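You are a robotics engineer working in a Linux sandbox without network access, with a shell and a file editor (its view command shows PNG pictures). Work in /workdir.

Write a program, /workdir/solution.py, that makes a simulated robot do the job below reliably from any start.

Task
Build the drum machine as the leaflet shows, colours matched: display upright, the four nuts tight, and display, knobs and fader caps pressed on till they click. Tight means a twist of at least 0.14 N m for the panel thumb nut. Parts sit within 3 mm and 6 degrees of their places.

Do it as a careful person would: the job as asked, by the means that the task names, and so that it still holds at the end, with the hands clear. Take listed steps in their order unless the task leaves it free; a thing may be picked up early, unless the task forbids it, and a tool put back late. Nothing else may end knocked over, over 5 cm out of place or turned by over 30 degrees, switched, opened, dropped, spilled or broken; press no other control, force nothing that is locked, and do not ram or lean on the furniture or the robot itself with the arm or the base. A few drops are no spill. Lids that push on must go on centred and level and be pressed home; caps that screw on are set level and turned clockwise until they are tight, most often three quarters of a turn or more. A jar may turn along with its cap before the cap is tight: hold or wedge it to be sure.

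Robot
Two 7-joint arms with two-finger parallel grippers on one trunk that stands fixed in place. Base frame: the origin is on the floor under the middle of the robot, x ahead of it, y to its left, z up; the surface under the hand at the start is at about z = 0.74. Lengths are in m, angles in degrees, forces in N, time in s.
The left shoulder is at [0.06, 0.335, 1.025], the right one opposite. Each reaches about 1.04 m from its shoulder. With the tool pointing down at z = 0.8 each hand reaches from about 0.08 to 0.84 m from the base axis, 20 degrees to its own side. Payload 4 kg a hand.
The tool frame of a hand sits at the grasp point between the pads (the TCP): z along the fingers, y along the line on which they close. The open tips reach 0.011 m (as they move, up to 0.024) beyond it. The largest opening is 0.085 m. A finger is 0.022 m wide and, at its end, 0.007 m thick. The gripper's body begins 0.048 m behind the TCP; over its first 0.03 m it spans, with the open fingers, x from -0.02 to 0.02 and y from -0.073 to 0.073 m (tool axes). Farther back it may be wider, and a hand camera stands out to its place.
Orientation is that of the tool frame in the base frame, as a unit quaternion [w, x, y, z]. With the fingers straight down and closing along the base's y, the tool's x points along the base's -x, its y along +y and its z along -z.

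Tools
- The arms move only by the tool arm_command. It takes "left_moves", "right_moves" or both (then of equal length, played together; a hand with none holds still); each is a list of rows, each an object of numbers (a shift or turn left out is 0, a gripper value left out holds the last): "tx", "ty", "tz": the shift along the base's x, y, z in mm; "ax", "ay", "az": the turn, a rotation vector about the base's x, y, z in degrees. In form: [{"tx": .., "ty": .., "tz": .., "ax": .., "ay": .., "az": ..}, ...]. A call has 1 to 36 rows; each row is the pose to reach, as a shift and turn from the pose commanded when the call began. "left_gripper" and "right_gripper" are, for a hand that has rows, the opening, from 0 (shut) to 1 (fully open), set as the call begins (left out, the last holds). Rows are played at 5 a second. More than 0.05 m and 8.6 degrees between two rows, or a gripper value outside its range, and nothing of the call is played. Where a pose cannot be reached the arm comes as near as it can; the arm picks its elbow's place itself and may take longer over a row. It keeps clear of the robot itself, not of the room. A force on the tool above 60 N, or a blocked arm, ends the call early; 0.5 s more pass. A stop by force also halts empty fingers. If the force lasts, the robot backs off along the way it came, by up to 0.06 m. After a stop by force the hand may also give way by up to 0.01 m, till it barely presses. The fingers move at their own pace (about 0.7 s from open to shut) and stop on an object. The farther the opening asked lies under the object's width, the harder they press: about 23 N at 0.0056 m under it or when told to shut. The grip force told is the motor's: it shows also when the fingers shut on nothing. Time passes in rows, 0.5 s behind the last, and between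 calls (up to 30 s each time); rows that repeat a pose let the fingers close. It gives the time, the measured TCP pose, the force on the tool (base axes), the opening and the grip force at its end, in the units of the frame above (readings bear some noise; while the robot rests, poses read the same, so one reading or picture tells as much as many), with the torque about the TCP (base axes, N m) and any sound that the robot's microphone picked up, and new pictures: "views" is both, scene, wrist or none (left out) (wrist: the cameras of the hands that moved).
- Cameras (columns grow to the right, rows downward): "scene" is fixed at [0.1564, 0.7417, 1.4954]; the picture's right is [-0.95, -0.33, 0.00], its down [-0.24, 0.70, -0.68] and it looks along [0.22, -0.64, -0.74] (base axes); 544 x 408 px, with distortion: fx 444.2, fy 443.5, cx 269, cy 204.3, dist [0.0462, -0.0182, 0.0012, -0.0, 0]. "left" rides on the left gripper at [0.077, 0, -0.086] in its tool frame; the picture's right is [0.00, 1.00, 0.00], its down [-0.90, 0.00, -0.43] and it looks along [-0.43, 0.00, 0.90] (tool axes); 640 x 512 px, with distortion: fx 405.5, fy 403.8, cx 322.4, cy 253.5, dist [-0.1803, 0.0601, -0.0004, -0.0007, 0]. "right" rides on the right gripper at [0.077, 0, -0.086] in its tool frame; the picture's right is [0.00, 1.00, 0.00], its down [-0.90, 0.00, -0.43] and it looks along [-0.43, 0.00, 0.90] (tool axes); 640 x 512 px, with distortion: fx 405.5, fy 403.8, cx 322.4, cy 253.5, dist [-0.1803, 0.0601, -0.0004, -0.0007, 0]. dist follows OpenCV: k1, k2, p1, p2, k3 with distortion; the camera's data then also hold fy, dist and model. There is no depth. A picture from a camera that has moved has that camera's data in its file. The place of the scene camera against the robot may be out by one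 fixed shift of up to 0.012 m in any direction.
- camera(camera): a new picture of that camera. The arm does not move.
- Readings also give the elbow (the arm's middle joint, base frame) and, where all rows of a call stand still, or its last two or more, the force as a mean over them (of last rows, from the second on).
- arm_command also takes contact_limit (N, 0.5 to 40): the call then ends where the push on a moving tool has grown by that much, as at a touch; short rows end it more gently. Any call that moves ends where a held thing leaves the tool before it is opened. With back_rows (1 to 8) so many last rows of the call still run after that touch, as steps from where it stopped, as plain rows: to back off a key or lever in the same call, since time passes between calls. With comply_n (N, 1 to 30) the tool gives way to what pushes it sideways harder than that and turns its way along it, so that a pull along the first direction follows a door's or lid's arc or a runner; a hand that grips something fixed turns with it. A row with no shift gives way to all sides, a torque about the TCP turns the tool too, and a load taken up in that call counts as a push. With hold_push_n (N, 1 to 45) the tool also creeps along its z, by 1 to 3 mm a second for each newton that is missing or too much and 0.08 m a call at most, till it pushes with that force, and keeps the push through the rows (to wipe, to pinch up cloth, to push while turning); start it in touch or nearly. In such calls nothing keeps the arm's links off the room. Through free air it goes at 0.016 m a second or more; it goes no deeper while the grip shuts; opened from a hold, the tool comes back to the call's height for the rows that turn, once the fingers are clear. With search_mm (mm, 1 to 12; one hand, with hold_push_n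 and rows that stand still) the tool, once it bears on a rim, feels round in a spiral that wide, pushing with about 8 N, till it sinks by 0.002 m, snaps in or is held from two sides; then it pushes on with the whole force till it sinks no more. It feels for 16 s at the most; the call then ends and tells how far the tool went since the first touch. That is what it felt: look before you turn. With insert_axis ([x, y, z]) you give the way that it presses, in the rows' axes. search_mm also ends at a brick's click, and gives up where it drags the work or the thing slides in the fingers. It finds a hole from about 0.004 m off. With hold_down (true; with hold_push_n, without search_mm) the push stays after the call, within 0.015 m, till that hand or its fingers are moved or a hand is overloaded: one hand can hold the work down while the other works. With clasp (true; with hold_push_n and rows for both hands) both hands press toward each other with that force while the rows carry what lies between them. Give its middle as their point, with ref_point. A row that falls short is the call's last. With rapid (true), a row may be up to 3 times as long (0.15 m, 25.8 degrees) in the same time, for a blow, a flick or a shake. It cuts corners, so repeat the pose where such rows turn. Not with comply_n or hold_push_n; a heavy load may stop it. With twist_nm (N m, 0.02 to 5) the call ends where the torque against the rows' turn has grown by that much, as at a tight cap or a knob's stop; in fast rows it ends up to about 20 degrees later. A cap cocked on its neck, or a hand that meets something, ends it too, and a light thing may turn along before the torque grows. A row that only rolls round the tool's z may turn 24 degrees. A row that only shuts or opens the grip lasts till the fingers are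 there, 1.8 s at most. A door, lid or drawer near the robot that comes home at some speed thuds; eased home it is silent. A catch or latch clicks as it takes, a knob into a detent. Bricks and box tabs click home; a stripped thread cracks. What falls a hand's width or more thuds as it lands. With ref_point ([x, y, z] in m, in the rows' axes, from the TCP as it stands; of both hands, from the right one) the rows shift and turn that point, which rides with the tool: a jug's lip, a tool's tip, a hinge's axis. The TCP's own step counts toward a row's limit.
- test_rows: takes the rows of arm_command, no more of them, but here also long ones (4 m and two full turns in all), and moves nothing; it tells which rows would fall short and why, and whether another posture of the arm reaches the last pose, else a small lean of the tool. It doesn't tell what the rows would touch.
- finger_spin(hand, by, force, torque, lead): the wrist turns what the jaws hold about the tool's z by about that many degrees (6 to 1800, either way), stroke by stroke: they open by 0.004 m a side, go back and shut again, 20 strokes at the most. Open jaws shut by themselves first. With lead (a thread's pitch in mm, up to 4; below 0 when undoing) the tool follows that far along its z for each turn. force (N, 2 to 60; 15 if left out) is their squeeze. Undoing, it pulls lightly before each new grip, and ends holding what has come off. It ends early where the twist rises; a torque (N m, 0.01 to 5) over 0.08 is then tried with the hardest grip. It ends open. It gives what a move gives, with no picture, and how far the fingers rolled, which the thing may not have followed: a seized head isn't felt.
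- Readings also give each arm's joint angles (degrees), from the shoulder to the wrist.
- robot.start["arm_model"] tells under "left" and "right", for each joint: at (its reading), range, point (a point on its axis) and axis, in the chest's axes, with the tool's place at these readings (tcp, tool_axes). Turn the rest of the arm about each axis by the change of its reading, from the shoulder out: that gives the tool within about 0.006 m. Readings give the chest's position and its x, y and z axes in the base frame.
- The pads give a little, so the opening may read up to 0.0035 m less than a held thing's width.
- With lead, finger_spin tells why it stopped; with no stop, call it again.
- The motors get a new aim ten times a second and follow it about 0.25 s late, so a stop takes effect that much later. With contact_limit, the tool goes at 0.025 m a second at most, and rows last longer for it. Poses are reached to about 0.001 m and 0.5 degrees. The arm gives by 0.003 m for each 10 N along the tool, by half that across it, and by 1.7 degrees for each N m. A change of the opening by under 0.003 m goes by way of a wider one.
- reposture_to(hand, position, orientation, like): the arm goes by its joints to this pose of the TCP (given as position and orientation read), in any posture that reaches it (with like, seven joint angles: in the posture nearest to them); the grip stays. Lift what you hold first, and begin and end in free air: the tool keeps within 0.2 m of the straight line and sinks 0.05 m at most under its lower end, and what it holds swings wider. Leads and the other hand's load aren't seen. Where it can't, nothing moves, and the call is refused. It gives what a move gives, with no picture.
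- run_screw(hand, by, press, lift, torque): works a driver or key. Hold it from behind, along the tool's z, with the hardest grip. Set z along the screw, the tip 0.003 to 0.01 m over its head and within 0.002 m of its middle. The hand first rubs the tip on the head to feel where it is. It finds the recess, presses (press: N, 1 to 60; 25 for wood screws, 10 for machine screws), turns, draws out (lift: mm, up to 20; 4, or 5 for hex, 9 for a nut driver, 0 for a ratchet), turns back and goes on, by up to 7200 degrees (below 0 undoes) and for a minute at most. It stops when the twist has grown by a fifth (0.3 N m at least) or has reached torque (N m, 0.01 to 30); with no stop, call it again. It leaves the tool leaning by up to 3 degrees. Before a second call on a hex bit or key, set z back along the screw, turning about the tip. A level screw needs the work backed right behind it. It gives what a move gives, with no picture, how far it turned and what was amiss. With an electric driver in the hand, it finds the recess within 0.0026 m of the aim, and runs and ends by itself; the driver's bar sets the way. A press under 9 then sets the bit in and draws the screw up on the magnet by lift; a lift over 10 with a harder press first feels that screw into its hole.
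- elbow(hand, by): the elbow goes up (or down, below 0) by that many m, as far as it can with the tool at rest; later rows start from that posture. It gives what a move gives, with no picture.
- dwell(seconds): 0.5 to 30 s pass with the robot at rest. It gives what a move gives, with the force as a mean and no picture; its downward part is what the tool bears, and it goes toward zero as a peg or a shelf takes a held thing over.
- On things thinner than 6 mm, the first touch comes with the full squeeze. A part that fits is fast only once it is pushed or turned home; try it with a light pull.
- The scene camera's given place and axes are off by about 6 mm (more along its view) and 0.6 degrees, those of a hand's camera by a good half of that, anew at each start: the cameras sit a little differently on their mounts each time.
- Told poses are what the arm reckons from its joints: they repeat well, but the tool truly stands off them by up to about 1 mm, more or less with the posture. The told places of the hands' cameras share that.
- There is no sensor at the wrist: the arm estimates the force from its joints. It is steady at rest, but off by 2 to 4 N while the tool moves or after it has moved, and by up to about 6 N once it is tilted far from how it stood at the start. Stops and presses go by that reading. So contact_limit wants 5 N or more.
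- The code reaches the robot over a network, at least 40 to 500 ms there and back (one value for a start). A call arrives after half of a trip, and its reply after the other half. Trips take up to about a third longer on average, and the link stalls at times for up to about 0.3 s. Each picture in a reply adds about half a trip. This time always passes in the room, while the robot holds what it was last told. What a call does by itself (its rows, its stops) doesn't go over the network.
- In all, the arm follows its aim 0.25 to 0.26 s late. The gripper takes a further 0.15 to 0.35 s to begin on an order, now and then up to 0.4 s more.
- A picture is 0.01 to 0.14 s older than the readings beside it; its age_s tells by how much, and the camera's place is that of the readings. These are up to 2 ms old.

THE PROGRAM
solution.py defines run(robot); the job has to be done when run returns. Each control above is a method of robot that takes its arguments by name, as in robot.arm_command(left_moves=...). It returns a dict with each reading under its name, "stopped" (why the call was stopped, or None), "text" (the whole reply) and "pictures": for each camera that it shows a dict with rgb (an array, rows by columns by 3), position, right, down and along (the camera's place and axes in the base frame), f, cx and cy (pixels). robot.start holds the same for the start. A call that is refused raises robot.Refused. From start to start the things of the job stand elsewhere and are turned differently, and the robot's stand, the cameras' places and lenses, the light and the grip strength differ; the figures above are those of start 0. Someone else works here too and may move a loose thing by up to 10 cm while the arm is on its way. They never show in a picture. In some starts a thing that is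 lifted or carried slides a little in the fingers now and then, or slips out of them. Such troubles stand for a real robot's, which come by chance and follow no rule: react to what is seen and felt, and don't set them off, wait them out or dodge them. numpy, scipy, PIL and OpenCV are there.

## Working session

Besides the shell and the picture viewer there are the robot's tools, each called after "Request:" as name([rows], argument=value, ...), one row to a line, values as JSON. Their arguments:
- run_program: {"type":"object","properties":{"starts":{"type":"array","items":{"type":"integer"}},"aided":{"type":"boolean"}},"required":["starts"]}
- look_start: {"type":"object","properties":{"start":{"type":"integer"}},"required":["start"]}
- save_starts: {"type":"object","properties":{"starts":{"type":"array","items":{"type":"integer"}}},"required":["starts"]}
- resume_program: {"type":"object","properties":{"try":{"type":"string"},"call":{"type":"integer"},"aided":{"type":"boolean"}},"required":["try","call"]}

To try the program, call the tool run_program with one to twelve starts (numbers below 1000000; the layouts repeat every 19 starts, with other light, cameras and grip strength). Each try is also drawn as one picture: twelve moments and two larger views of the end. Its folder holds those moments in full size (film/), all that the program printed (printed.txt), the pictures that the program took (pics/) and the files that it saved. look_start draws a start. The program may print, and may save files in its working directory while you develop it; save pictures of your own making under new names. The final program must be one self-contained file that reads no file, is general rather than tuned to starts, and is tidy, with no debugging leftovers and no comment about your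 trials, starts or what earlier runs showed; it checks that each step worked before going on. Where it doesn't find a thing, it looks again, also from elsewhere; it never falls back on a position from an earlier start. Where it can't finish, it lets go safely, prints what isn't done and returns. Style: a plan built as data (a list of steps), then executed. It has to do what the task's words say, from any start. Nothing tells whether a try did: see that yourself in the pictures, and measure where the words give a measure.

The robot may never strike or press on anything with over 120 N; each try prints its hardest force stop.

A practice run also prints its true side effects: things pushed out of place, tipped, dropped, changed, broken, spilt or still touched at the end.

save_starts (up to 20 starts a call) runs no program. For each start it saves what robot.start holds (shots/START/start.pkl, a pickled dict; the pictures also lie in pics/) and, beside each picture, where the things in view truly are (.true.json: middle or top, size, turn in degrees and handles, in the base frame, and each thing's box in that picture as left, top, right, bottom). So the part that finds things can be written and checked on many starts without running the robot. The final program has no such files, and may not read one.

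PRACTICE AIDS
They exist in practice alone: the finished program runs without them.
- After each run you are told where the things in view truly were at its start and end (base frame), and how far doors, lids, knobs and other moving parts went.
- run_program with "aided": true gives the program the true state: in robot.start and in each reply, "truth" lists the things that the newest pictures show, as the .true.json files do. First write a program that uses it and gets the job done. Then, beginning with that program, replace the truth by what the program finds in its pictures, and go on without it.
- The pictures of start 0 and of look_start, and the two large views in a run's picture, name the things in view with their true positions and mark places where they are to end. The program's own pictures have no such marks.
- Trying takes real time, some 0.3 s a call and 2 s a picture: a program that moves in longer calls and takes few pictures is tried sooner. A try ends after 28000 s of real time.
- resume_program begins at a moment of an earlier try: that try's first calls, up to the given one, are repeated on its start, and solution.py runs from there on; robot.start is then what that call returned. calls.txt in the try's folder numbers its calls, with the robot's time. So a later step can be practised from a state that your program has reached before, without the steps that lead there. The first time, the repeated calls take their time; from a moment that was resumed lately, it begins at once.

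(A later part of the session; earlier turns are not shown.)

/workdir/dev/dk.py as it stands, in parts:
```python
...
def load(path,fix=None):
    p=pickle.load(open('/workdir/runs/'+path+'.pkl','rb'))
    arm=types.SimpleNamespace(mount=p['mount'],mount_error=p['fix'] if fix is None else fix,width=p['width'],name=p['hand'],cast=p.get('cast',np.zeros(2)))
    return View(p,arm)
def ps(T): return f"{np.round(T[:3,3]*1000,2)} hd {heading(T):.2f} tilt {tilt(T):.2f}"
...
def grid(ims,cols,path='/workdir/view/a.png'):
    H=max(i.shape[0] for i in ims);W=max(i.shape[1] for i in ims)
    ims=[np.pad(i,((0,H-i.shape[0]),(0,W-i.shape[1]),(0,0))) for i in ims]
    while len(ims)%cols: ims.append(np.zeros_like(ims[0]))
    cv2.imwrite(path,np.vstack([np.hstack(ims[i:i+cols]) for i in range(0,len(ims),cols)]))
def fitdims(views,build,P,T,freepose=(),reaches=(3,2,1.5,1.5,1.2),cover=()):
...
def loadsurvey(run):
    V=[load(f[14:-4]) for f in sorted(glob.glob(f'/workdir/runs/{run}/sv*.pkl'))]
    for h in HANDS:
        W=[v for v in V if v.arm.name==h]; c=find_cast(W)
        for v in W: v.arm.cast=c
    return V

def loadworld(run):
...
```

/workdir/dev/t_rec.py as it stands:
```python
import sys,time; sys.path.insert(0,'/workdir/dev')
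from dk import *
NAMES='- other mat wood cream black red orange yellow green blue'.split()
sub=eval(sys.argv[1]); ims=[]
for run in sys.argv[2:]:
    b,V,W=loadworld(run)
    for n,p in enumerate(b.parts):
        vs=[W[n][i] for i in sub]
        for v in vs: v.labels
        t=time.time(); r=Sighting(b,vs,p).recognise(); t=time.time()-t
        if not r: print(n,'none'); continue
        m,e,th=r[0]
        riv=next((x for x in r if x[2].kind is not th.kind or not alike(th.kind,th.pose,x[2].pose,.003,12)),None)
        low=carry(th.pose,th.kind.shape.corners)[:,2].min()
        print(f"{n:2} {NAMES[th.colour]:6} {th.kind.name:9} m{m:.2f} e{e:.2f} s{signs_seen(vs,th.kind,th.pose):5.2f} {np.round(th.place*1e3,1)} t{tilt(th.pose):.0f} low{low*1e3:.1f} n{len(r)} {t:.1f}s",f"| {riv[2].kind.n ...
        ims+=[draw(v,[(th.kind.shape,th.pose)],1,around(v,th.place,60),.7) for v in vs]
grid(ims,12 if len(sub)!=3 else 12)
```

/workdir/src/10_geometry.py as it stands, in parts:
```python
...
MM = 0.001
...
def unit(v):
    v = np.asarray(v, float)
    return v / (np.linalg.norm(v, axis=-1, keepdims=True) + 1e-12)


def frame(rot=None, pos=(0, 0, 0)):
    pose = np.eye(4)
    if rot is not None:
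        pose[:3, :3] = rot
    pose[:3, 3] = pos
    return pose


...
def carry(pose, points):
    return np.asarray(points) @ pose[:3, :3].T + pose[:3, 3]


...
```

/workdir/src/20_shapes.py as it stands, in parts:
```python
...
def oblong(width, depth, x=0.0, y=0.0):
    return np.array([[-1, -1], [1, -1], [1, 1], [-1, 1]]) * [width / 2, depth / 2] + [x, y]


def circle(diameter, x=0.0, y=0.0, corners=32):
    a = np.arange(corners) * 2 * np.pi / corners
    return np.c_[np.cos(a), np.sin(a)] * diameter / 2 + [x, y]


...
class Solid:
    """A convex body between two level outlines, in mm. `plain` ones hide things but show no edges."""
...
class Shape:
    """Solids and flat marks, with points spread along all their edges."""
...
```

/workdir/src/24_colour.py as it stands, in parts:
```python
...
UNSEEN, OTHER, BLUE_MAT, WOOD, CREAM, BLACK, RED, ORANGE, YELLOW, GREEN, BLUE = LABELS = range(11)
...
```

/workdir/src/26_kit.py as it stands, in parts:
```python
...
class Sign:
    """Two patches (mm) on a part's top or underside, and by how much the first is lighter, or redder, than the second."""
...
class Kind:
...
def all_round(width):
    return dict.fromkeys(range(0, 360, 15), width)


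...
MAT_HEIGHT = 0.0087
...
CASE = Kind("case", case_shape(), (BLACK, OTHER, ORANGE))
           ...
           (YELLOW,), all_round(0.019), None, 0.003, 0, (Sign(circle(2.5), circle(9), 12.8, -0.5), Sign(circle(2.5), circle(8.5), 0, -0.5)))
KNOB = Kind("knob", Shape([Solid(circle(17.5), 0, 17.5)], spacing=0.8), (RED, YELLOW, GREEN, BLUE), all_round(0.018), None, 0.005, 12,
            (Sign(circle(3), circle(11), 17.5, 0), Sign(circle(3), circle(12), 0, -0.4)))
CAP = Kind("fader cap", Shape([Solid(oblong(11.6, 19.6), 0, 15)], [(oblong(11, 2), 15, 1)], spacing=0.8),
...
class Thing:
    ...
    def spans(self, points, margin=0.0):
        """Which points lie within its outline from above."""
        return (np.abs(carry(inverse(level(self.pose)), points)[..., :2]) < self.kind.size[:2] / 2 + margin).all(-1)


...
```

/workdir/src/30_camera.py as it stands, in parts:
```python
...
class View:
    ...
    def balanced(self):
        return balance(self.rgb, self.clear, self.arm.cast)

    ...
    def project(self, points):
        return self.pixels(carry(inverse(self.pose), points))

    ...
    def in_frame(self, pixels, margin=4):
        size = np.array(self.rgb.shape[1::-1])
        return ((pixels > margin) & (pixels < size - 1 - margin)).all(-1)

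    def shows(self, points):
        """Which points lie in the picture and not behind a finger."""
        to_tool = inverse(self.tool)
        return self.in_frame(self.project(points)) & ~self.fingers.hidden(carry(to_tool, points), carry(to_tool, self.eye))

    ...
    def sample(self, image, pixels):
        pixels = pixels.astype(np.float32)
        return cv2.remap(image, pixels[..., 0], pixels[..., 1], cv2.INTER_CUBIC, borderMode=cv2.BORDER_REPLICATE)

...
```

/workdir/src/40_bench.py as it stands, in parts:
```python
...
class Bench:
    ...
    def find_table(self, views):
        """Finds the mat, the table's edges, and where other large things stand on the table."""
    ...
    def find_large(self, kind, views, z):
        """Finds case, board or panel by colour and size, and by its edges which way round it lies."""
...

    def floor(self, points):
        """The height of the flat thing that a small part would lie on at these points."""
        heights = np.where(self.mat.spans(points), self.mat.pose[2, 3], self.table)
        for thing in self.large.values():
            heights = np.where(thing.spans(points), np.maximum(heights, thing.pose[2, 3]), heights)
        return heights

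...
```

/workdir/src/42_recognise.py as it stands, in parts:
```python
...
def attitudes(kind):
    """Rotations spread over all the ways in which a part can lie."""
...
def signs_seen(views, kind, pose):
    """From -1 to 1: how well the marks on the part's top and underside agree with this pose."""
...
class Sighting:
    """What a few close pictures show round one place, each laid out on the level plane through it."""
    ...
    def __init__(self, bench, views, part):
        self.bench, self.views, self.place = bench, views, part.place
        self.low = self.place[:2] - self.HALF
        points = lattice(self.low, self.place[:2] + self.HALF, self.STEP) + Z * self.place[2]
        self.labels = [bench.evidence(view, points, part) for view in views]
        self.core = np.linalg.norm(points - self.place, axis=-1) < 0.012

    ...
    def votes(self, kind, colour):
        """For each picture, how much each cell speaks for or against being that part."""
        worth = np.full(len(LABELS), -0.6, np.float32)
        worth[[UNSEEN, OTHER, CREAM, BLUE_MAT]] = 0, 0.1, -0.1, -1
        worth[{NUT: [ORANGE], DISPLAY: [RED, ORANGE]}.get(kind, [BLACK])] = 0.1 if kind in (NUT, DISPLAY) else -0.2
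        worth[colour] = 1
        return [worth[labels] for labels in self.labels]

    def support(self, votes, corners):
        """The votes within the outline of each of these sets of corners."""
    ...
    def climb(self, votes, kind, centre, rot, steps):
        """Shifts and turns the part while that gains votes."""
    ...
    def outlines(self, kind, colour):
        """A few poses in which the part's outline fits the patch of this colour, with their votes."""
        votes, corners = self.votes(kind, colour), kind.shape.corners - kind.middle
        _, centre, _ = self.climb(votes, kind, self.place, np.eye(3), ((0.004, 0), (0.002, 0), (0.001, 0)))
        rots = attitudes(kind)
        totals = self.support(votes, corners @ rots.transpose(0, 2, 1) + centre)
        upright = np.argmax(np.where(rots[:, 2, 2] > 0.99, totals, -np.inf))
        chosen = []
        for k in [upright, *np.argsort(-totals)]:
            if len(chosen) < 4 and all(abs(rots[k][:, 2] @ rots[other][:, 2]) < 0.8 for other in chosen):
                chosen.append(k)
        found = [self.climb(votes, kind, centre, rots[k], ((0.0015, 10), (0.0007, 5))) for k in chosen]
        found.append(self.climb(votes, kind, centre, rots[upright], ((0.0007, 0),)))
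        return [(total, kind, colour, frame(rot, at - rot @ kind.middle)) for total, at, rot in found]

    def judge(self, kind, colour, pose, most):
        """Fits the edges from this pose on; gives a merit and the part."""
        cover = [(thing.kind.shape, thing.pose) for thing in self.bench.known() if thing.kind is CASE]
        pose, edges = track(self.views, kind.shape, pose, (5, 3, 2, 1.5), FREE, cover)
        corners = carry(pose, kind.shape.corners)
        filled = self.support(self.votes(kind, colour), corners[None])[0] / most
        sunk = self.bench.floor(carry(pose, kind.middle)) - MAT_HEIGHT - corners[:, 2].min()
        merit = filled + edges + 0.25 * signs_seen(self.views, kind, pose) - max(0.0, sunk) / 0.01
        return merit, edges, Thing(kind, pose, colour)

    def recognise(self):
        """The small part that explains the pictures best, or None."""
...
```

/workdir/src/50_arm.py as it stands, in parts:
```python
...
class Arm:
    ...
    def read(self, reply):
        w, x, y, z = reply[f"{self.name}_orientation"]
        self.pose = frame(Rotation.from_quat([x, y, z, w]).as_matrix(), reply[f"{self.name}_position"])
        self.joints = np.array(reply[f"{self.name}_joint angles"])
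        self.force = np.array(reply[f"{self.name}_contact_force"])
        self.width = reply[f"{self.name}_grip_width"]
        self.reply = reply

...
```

View /workdir/view/a.png

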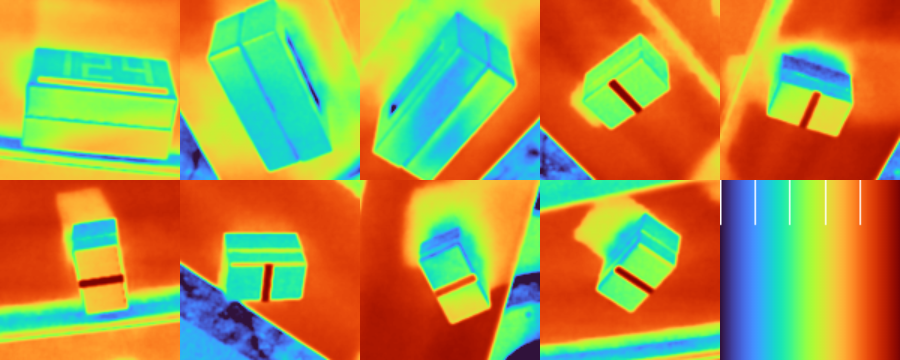

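```bash
cd /workdir && python3 - <<'E'
p='src/26_kit.py'; s=open(p).read()
s=s.replace('''KNOB = Kind("knob", Shape([Solid(circle(17.5), 0, 17.5)], spacing=0.8), (RED, YELLOW, GREEN, BLUE), all_round(0.018), None, 0.005, 12,
            (Sign(circle(3), circle(11), 17.5, 0), Sign(circle(3), circle(12), 0, -0.4)))''','''KNOB = Kind("knob", Shape([Solid(circle(17.5), 0, 16.6), Solid(circle(15.4), 16.6, 18.1)], spacing=0.8), (RED, YELLOW, GREEN, BLUE),
            all_round(0.018), None, 0.005, 12, (Sign(circle(3), circle(11), 18.1, 0), Sign(circle(3), circle(12), 0, -0.4)))''')
open(p,'w').write(s)
p='src/40_bench.py'; s=open(p).read()
s=s.replace('''    def floor(self, points):''','''    def floor(self, points, margin=0.0):''')
s=s.replace("np.where(self.mat.spans(points), self.mat","np.where(self.mat.spans(points, margin), self.mat").replace("np.where(thing.spans(points), np.max","np.where(thing.spans(points, margin), np.max")
open(p,'w').write(s)
p='src/42_recognise.py'; s=open(p).read()
s=s.replace('''        self.core =''','''        self.lights = [view.sample(view.balanced[1], view.project(points)) for view in views]
        self.core =''')
s=s.replace('''        return [worth[labels] for labels in self.labels]
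''','''        votes = [worth[labels] for labels in self.labels]
        if colour == BLACK:
            for cells, labels, light in zip(votes, self.labels, self.lights):
                cells[labels == BLUE_MAT] = np.clip((-0.8 - light[labels == BLUE_MAT]) / 0.35, -1, 0.6)
        return votes
''')
old=s[s.index("        _, centre, _ = self.climb"):s.index("        upright =")]
s=s.replace(old,'''        rots, centre = attitudes(kind), self.place
        some = rots[::1 if kind.turns is None else 5]
        for distance in (0.003, 0.0015):
            rot = some[self.support(votes, corners @ some.transpose(0, 2, 1) + centre).argmax()]
            centre = self.climb(votes, kind, centre, rot, ((distance, 0),))[1]
        totals = self.support(votes, corners @ rots.transpose(0, 2, 1) + centre)
''')
s=s.replace('''        sunk = self.bench.floor(carry(pose, kind.middle)) - MAT_HEIGHT - corners[:, 2].min()
        merit = filled + edges + 0.25 * signs_seen(self.views, kind, pose) - max(0.0, sunk) / 0.01
''','''        sunk = (self.bench.floor(corners, -0.003) - corners[:, 2]).max()
        afloat = (corners[:, 2] - self.bench.floor(corners, 0.003)).min()
        merit = filled + edges + 0.25 * signs_seen(self.views, kind, pose) - np.clip((max(sunk, afloat) - 0.0012) / 0.008, 0, 0.35)
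''')
open(p,'w').write(s)
E
python3 dev/t_rec.py 0,1,2 018_start1 018_start3 | grep -v " pad  "; for s in 0,1 1,2 0,2; do echo $s; python3 dev/t_rec.py $s 018_start1 018_start3 | awk '{ if ($NF>-0.15 || $0~/display/ ) print}'; done
```

```text
 2 yellow nut       m1.84 e0.61 s 0.89 [256.  188.5 747.4] t21 low739.4 n18 0.6s | nut t159 -0.44
 3 yellow nut       m1.88 e0.68 s 0.90 [376.9 149.5 754.8] t1 low748.2 n18 0.5s | nut t177 -0.57
 4 black  display   m1.67 e0.52 s 0.68 [245.7  96.5 750.5] t91 low739.6 n24 0.7s | display t95 -0.13
 9 yellow nut       m1.82 e0.64 s 0.72 [608.4 -81.5 748.9] t91 low739.1 n10 0.3s | nut t98 -0.59
10 yellow nut       m1.88 e0.72 s 0.90 [ 339.  -116.6  754.7] t1 low748.2 n12 0.4s | nut t178 -0.57
11 blue   knob      m1.95 e0.76 s 0.79 [ 295.8 -125.6  757.6] t0 low748.6 n8 0.2s | knob t180 -0.39
12 black  fader cap m1.93 e0.80 s 0.89 [ 247.2 -130.7  747.1] t0 low739.6 n8 0.2s | fader cap t179 -0.22
13 black  fader cap m1.93 e0.80 s 0.90 [ 312.  -193.5  755.8] t1 low748.2 n10 0.3s | fader cap t179 -0.21
14 red    knob      m1.97 e0.77 s 0.86 [ 228.9 -247.4  748.6] t0 low739.5 n8 0.2s | knob t180 -0.49
15 green  knob      m1.78 e0.56 s 0.83 [ 359.3 -265.8  757.8] t1 low748.7 n8 0.2s | knob t179 -0.45
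16 black  fader cap m1.90 e0.73 s 0.89 [ 231.7 -368.6  746.7] t1 low739.1 n8 0.2s | fader cap t179 -0.21
17 yellow knob      m1.91 e0.72 s 0.76 [ 378.2 -470.4  757.9] t1 low748.7 n16 0.4s | knob t179 -0.42
 0 black  display   m1.28 e0.12 s 0.71 [693.  713.7 756.4] t154 low739.8 n40 1.1s | display t125 -0.04
 5 yellow nut       m1.72 e0.50 s 0.90 [343.5 167.7 745.7] t4 low738.9 n16 0.4s | nut t178 -0.46
 7 black  display   m1.80 e0.66 s 0.71 [340.1 108.4 750.7] t89 low739.6 n24 0.8s | display t88 -0.22
 8 yellow nut       m1.86 e0.64 s 0.90 [338.7  67.6 746.2] t179 low739.7 n12 0.5s | nut t3 -0.36
 9 yellow knob      m1.72 e0.52 s 0.79 [474.7  48.6 757.7] t0 low748.6 n16 0.6s | knob t180 -0.39
10 blue   knob      m1.85 e0.64 s 0.86 [337.6  -6.5 748.4] t0 low739.3 n8 0.3s | knob t180 -0.41
12 yellow nut       m1.87 e0.68 s 0.90 [455.7 -54.4 755.4] t1 low748.9 n20 0.7s | nut t24 -0.33
13 yellow nut       m1.79 e0.59 s 0.90 [330.3 -83.5 745.6] t2 low739.0 n18 0.6s | nut t173 -0.29
14 red    knob      m1.96 e0.76 s 0.81 [ 492.8 -145.4  758.3] t0 low749.2 n8 0.3s | knob t180 -0.35
15 black  fader cap m1.83 e0.74 s 0.90 [ 370.7 -148.4  756.6] t0 low749.1 n8 0.3s | fader cap t179 -0.22
16 black  fader cap m1.94 e0.80 s 0.90 [ 461.9 -205.6  756.7] t1 low749.0 n10 0.3s | fader cap t179 -0.25
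17 green  knob      m1.94 e0.75 s 0.78 [ 397.7 -253.7  758.1] t0 low749.0 n8 0.3s | knob t180 -0.32
18 black  fader cap m1.83 e0.72 s 0.90 [ 390.8 -304.7  756.4] t1 low748.8 n10 0.4s | fader cap t179 -0.22
0,1
 4 black  display   m1.54 e0.45 s 0.53 [246.3  96.6 751.2] t95 low739.2 n24 0.6s | display t155 -0.03
 0 black  display   m1.38 e0.23 s 0.78 [689.4 714.1 758.8] t127 low739.6 n40 0.9s | display t127 -0.01
 7 black  display   m1.60 e0.54 s 0.49 [341.  108.5 752.9] t87 low741.6 n32 0.8s | display t163 -0.08
1,2
 4 black  display   m1.57 e0.57 s 0.23 [245.2  96.6 749.9] t89 low738.9 n32 0.8s | display t89 -0.04
 0 orange pad       m0.80 e0.09 s 0.00 [696.7 692.4 764.5] t92 low742.9 n5 0.2s | pad t101 -0.03
 7 black  display   m1.65 e0.63 s 0.22 [340.2 108.3 751. ] t88 low739.5 n24 0.6s | display t88 -0.03
0,2
 4 black  display   m1.73 e0.59 s 0.69 [245.6  96.2 750.7] t90 low739.8 n32 0.8s | display t93 -0.17
 0 black  display   m1.19 e0.20 s 0.61 [693.2 714.7 755.1] t153 low738.7 n45 1.1s | display t88 -0.04
 7 black  display   m1.76 e0.61 s 0.61 [340.4 108.4 751. ] t89 low740.0 n32 0.7s | display t85 -0.16
```

```bash
cd /workdir && cat > /tmp/r.py <<'E'
import sys,json; sys.path.insert(0,'/workdir/dev')
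from dk import *
for run,n in (('018_start1',4),('018_start3',7)):
    b,V,W=loadworld(run); th=Sighting(b,W[n],b.parts[n]).recognise()[0][2]
    fitdims(W[n],lambda a,d,h,s,sa,sd:Shape([Solid(oblong(a,d),0,s),Solid(oblong(a,d),s,h)],[(oblong(sa,sd),0,-1),(oblong(30.2, 2.5, 0, -8), h, 1)],spacing=1),dict(a=35.6,d=21.6,h=17.5,s=9,sa=23,sd=8),th.pose,range(6),(3,2,1.5,1.2,1.2))
ims=[]
for run in ('019_start8','019_start9','019_start11','019_start13'):
    V=loadsurvey(run); b=Bench(); b.find_table(V); sc=b.find_large(CASE,V,.7487); T=b.large[CASE].pose; print(run,sc,ps(T))
    for side in (-1,1):
        P=np.stack(np.broadcast_arrays(np.arange(-140,140,.7)[None]*MM,side*.085,np.arange(36,-10,-.7)[:,None]*MM),-1); P=carry(T,P)
        c=carry(T,[0,side*.085,.013]); v=max(V,key=lambda v:unit(v.eye-c)@T[:3,1]*side*v.shows(P[::20,::40].reshape(-1,3)).mean())
        print(side,round(unit(v.eye-c)@T[:3,1]*side,2))
        ims.append((255*(v.sample(v.rgb,v.project(P))[...,::-1]/255)**.6).astype(np.uint8))
grid(ims,2)
E
python3 /tmp/r.py
```

```text
a=35.11, d=21.85, h=16.99, s=9.00, sa=22.99, sd=6.94 | [254.01  96.61 750.81] hd 91.61 tilt 90.17
a=35.38, d=21.99, h=17.04, s=9.13, sa=20.98, sd=7.74 | [348.43 110.04 750.52] hd -78.92 tilt 89.36
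019_start8 0.4182135229817585 [590.4  127.47 748.7 ] hd -92.06 tilt 0.00
-1 0.1
1 -0.47
019_start9 0.6578552533308765 [604.95 135.85 748.7 ] hd -89.86 tilt 0.00
-1 0.14
1 -0.5
019_start11 0.39477113369300604 [501.91 -12.99 748.7 ] hd -89.10 tilt 0.00
-1 -0.08
1 0.07
019_start13 0.7370711740503286 [582.32 -15.95 748.7 ] hd -89.85 tilt 0.00
-1 0.07
1 -0.42
```

View /workdir/view/a.png

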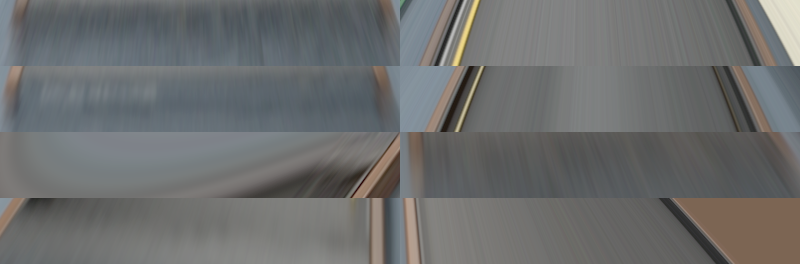

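```bash
cd /workdir && cat > /tmp/r.py <<'E'
import sys,json; sys.path.insert(0,'/workdir/dev')
from dk import *
ims=[]
for run in ('018_start1','018_start3'):
    b,V,W=loadworld(run); T=b.large[CASE].pose; V=sum(W,[])
    for side in (-1,1):
        P=np.stack(np.broadcast_arrays(np.arange(-140,140,.5)[None]*MM,side*.085,np.arange(36,-10,-.5)[:,None]*MM),-1); P=carry(T,P)
        c=carry(T,[0,side*.085,.013]); 
        for v in sorted(V,key=lambda v:-unit(v.eye-c)@T[:3,1]*side*v.shows(P[::20,::40].reshape(-1,3)).mean())[:2]:
            im=(255*(v.sample(v.rgb,v.project(P))[...,::-1]/255)**.6).astype(np.uint8); im[~v.in_frame(v.project(P))]=0
            for k in range(-100,101,50): im[:6,280+2*k]=255
            im[[72,52,32],:8]=255
            ims.append(im)
grid(ims,2)
E
python3 /tmp/r.py
```

```text
(no output)
```

View /workdir/view/a.png

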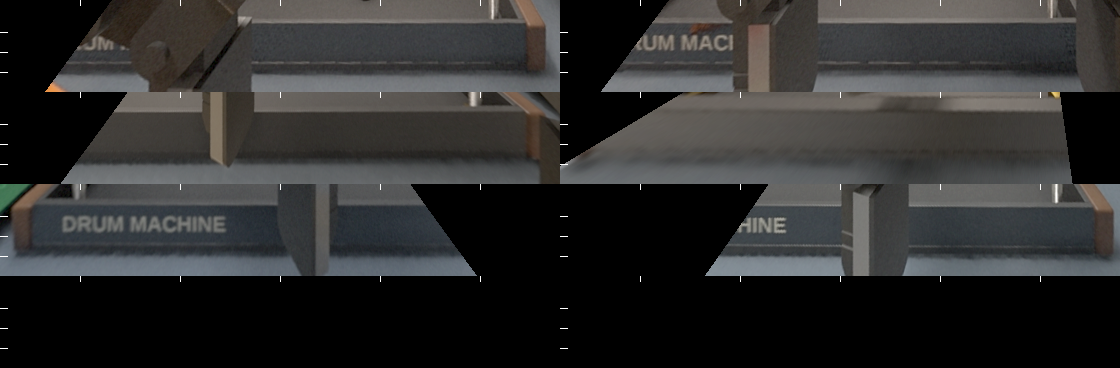

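```bash
cd /workdir
tail -16 runs/014_start0/calls.txt; cut -c1-330 runs/014_start0/printed.txt | tail -14; grep -h "spin" runs/01[23]_start0/printed.txt | cut -c1-400 | tail -8; python3 - <<'E'
import pickle,numpy as np
for s in range(19):
    st=pickle.load(open(f'shots/{s}/start.pkl','rb'))
    print(s,st['left_position'],st['right_position'],st['left_joint angles'][6],st['right_joint angles'][6],st['chest position']) if s<6 else None
print(st.keys()); print(st['arm_model']['left']['range'])
E
```

```text
186 561.4 s arm_command
187 588.8 s finger_spin
188 590.0 s arm_command
189 591.3 s arm_command
190 604.0 s finger_spin
191 605.2 s arm_command
192 617.4 s finger_spin
193 618.6 s arm_command
194 627.1 s finger_spin
195 628.3 s arm_command
196 643.6 s finger_spin
197 644.8 s arm_command
198 666.4 s finger_spin
199 667.6 s arm_command
200 682.0 s finger_spin
201 683.2 s arm_command
{'name': 'panel thumb nut', 'centre': [0.458, -0.072, 0.784], 'size': [0.02, 0.02, 0.013], 'yaw': -144.0, 'tilt': 0, 'foot_top_z': [0.778, 0.791]}
[604.0]   spin {'by': 90, 'force': 25, 'torque': 0.15, 'lead': 0.5}: p [ 0.4584 -0.072   0.803 ] hd 147.23 tilt 0.47 F [1.3 4.6 1.5] T [-0.57, 0.25, -0.06] w 0.0284 0.1 ['fingers rolled: 1.0', 'strokes: 2', 'stopped: the twist at the wrist rose to the torque asked for']
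{'name': 'panel thumb nut', 'centre': [0.458, -0.072, 0.784], 'size': [0.02, 0.02, 0.013], 'yaw': -146.0, 'tilt': 0, 'foot_top_z': [0.778, 0.791]}
[617.4]   spin {'by': 90, 'force': 25, 'torque': 0.2, 'lead': 0.5}: p [ 0.4586 -0.0722  0.8028] hd 143.53 tilt 0.26 F [1.2 3.2 0.5] T [-0.39, 0.21, -0.05] w 0.0284 0.0 ['fingers rolled: 2.0', 'strokes: 2', 'stopped: the twist at the wrist rose to the torque asked for']
{'name': 'panel thumb nut', 'centre': [0.458, -0.072, 0.784], 'size': [0.02, 0.02, 0.013], 'yaw': -148.0, 'tilt': 0, 'foot_top_z': [0.778, 0.791]}
[627.1]   spin {'by': 90, 'force': 25, 'torque': 0.3, 'lead': 0.5}: p [ 0.4585 -0.0717  0.8028] hd 53.49 tilt 0.47 F [2.4 2.1 4. ] T [-0.17, 0.39, 0.11] w 0.0284 0.1 ['fingers rolled: 90.0', 'strokes: 2']
{'name': 'panel thumb nut', 'centre': [0.458, -0.072, 0.784], 'size': [0.02, 0.02, 0.013], 'yaw': -148.0, 'tilt': 0, 'foot_top_z': [0.778, 0.791]}
[643.6]   spin {'by': 90, 'force': 25, 'torque': 0.45, 'lead': 0.5}: p [ 0.4586 -0.0722  0.8028] hd 23.65 tilt 0.51 F [2.6 2.9 2.2] T [-0.45, 0.46, -0.09] w 0.0284 0.0 ['fingers rolled: 90.0', 'strokes: 2']
{'name': 'panel thumb nut', 'centre': [0.458, -0.072, 0.784], 'size': [0.02, 0.02, 0.013], 'yaw': -149.0, 'tilt': 0, 'foot_top_z': [0.778, 0.791]}
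[666.4]   spin {'by': 90, 'force': 25, 'torque': 0.7, 'lead': 0.5}: p [ 0.4581 -0.0723  0.8028] hd 53.59 tilt 0.62 F [2.2 2.  1.6] T [-0.28, 0.35, -0.11] w 0.0295 0.1 ['fingers rolled: 90.0', 'strokes: 2']
{'name': 'panel thumb nut', 'centre': [0.458, -0.072, 0.784], 'size': [0.02, 0.02, 0.013], 'yaw': -150.0, 'tilt': 0, 'foot_top_z': [0.778, 0.791]}
[682.0]   spin {'by': 90, 'force': 25, 'torque': 1.2, 'lead': 0.5}: p [ 0.4577 -0.0721  0.8027] hd 24.24 tilt 0.57 F [ 2.9 -0.5  1.5] T [0.08, 0.37, -0.02] w 0.0288 0.1 ['fingers rolled: 90.0', 'strokes: 2']
{'name': 'panel thumb nut', 'centre': [0.458, -0.072, 0.784], 'size': [0.02, 0.02, 0.013], 'yaw': -151.0, 'tilt': 0, 'foot_top_z': [0.778, 0.791]}
[426.4]   spin {'by': 360, 'force': 15, 'torque': 0.2, 'lead': 0.8}: p [ 0.4585 -0.0719  0.8068] hd -179.77 tilt 0.11 F [2.5 1.5 0.3] T [-0.15, 0.61, -0.12] w 0.0284 0.0 ['fingers rolled: 360.0', 'strokes: 4']
[489.5]   spin {'by': 1080, 'force': 15, 'torque': 0.2, 'lead': 0.8}: p [ 0.4585 -0.0716  0.8051] hd -0.23 tilt 0.62 F [1.6 3.1 1.1] T [-0.28, 0.3, -0.04] w 0.0284 0.1 ['fingers rolled: 900.0', 'strokes: 6']
[560.2]   spin {'by': 720, 'force': 25, 'torque': 0.2, 'lead': 0.5}: p [ 0.4584 -0.072   0.8043] hd 180.0 tilt 0.97 F [3.3 1.5 0.9] T [-0.11, 0.48, -0.12] w 0.0288 0.0 ['fingers rolled: 720.0', 'strokes: 6']
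[588.8]   spin {'by': 720, 'force': 25, 'torque': 0.2, 'lead': 0.5}: p [ 0.4584 -0.072   0.8033] hd 149.15 tilt 0.77 F [1.  4.1 0.7] T [-0.56, 0.14, -0.02] w 0.0288 0.0 ['fingers rolled: 193.0', 'strokes: 4', 'stopped: the twist at the wrist rose to the torque asked for']
0 [0.5209, 0.154, 1.0178] [0.4637, -0.2841, 1.077] 148.4 142.6 [-0.0, -0.0001, 1.0248]
1 [0.4558, 0.0576, 1.0054] [0.4642, -0.4214, 1.0539] 136.7 -148.9 [-0.0001, -0.0, 1.0247]
2 [0.4586, 0.2906, 1.095] [0.4422, -0.1232, 1.0886] 131.2 142.8 [0.0001, -0.0001, 1.0248]
3 [0.4426, 0.1245, 1.0722] [0.4866, -0.243, 1.0583] 142.3 143.0 [0.0, 0.0001, 1.0248]
4 [0.4285, 0.1671, 1.093] [0.5092, -0.1928, 1.0066] 148.4 142.1 [-0.0002, 0.0, 1.0249]
5 [0.4743, 0.2652, 1.0333] [0.435, -0.1487, 1.0961] 125.6 145.7 [-0.0001, -0.0001, 1.0248]
dict_keys(['stopped', 'text', 'time', 'left_position', 'left_orientation', 'left_contact_force', 'left_ft_torque', 'left_grip_width', 'left_finger_force', 'left_joint angles', 'left_elbow', 'right_position', 'right_orientation', 'right_contact_force', 'right_ft_torque', 'right_grip_width', 'right_finger_force', 'right_joint angles', 'right_elbow', 'chest position', 'chest axes', 'pictures', 'arm_model'])
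[[-175.0, 175.0], [-126.0, 126.0], [-175.0, 175.0], [2.0, 145.0], [-175.0, 175.0], [-117.0, 117.0], [-175.0, 175.0]]
```

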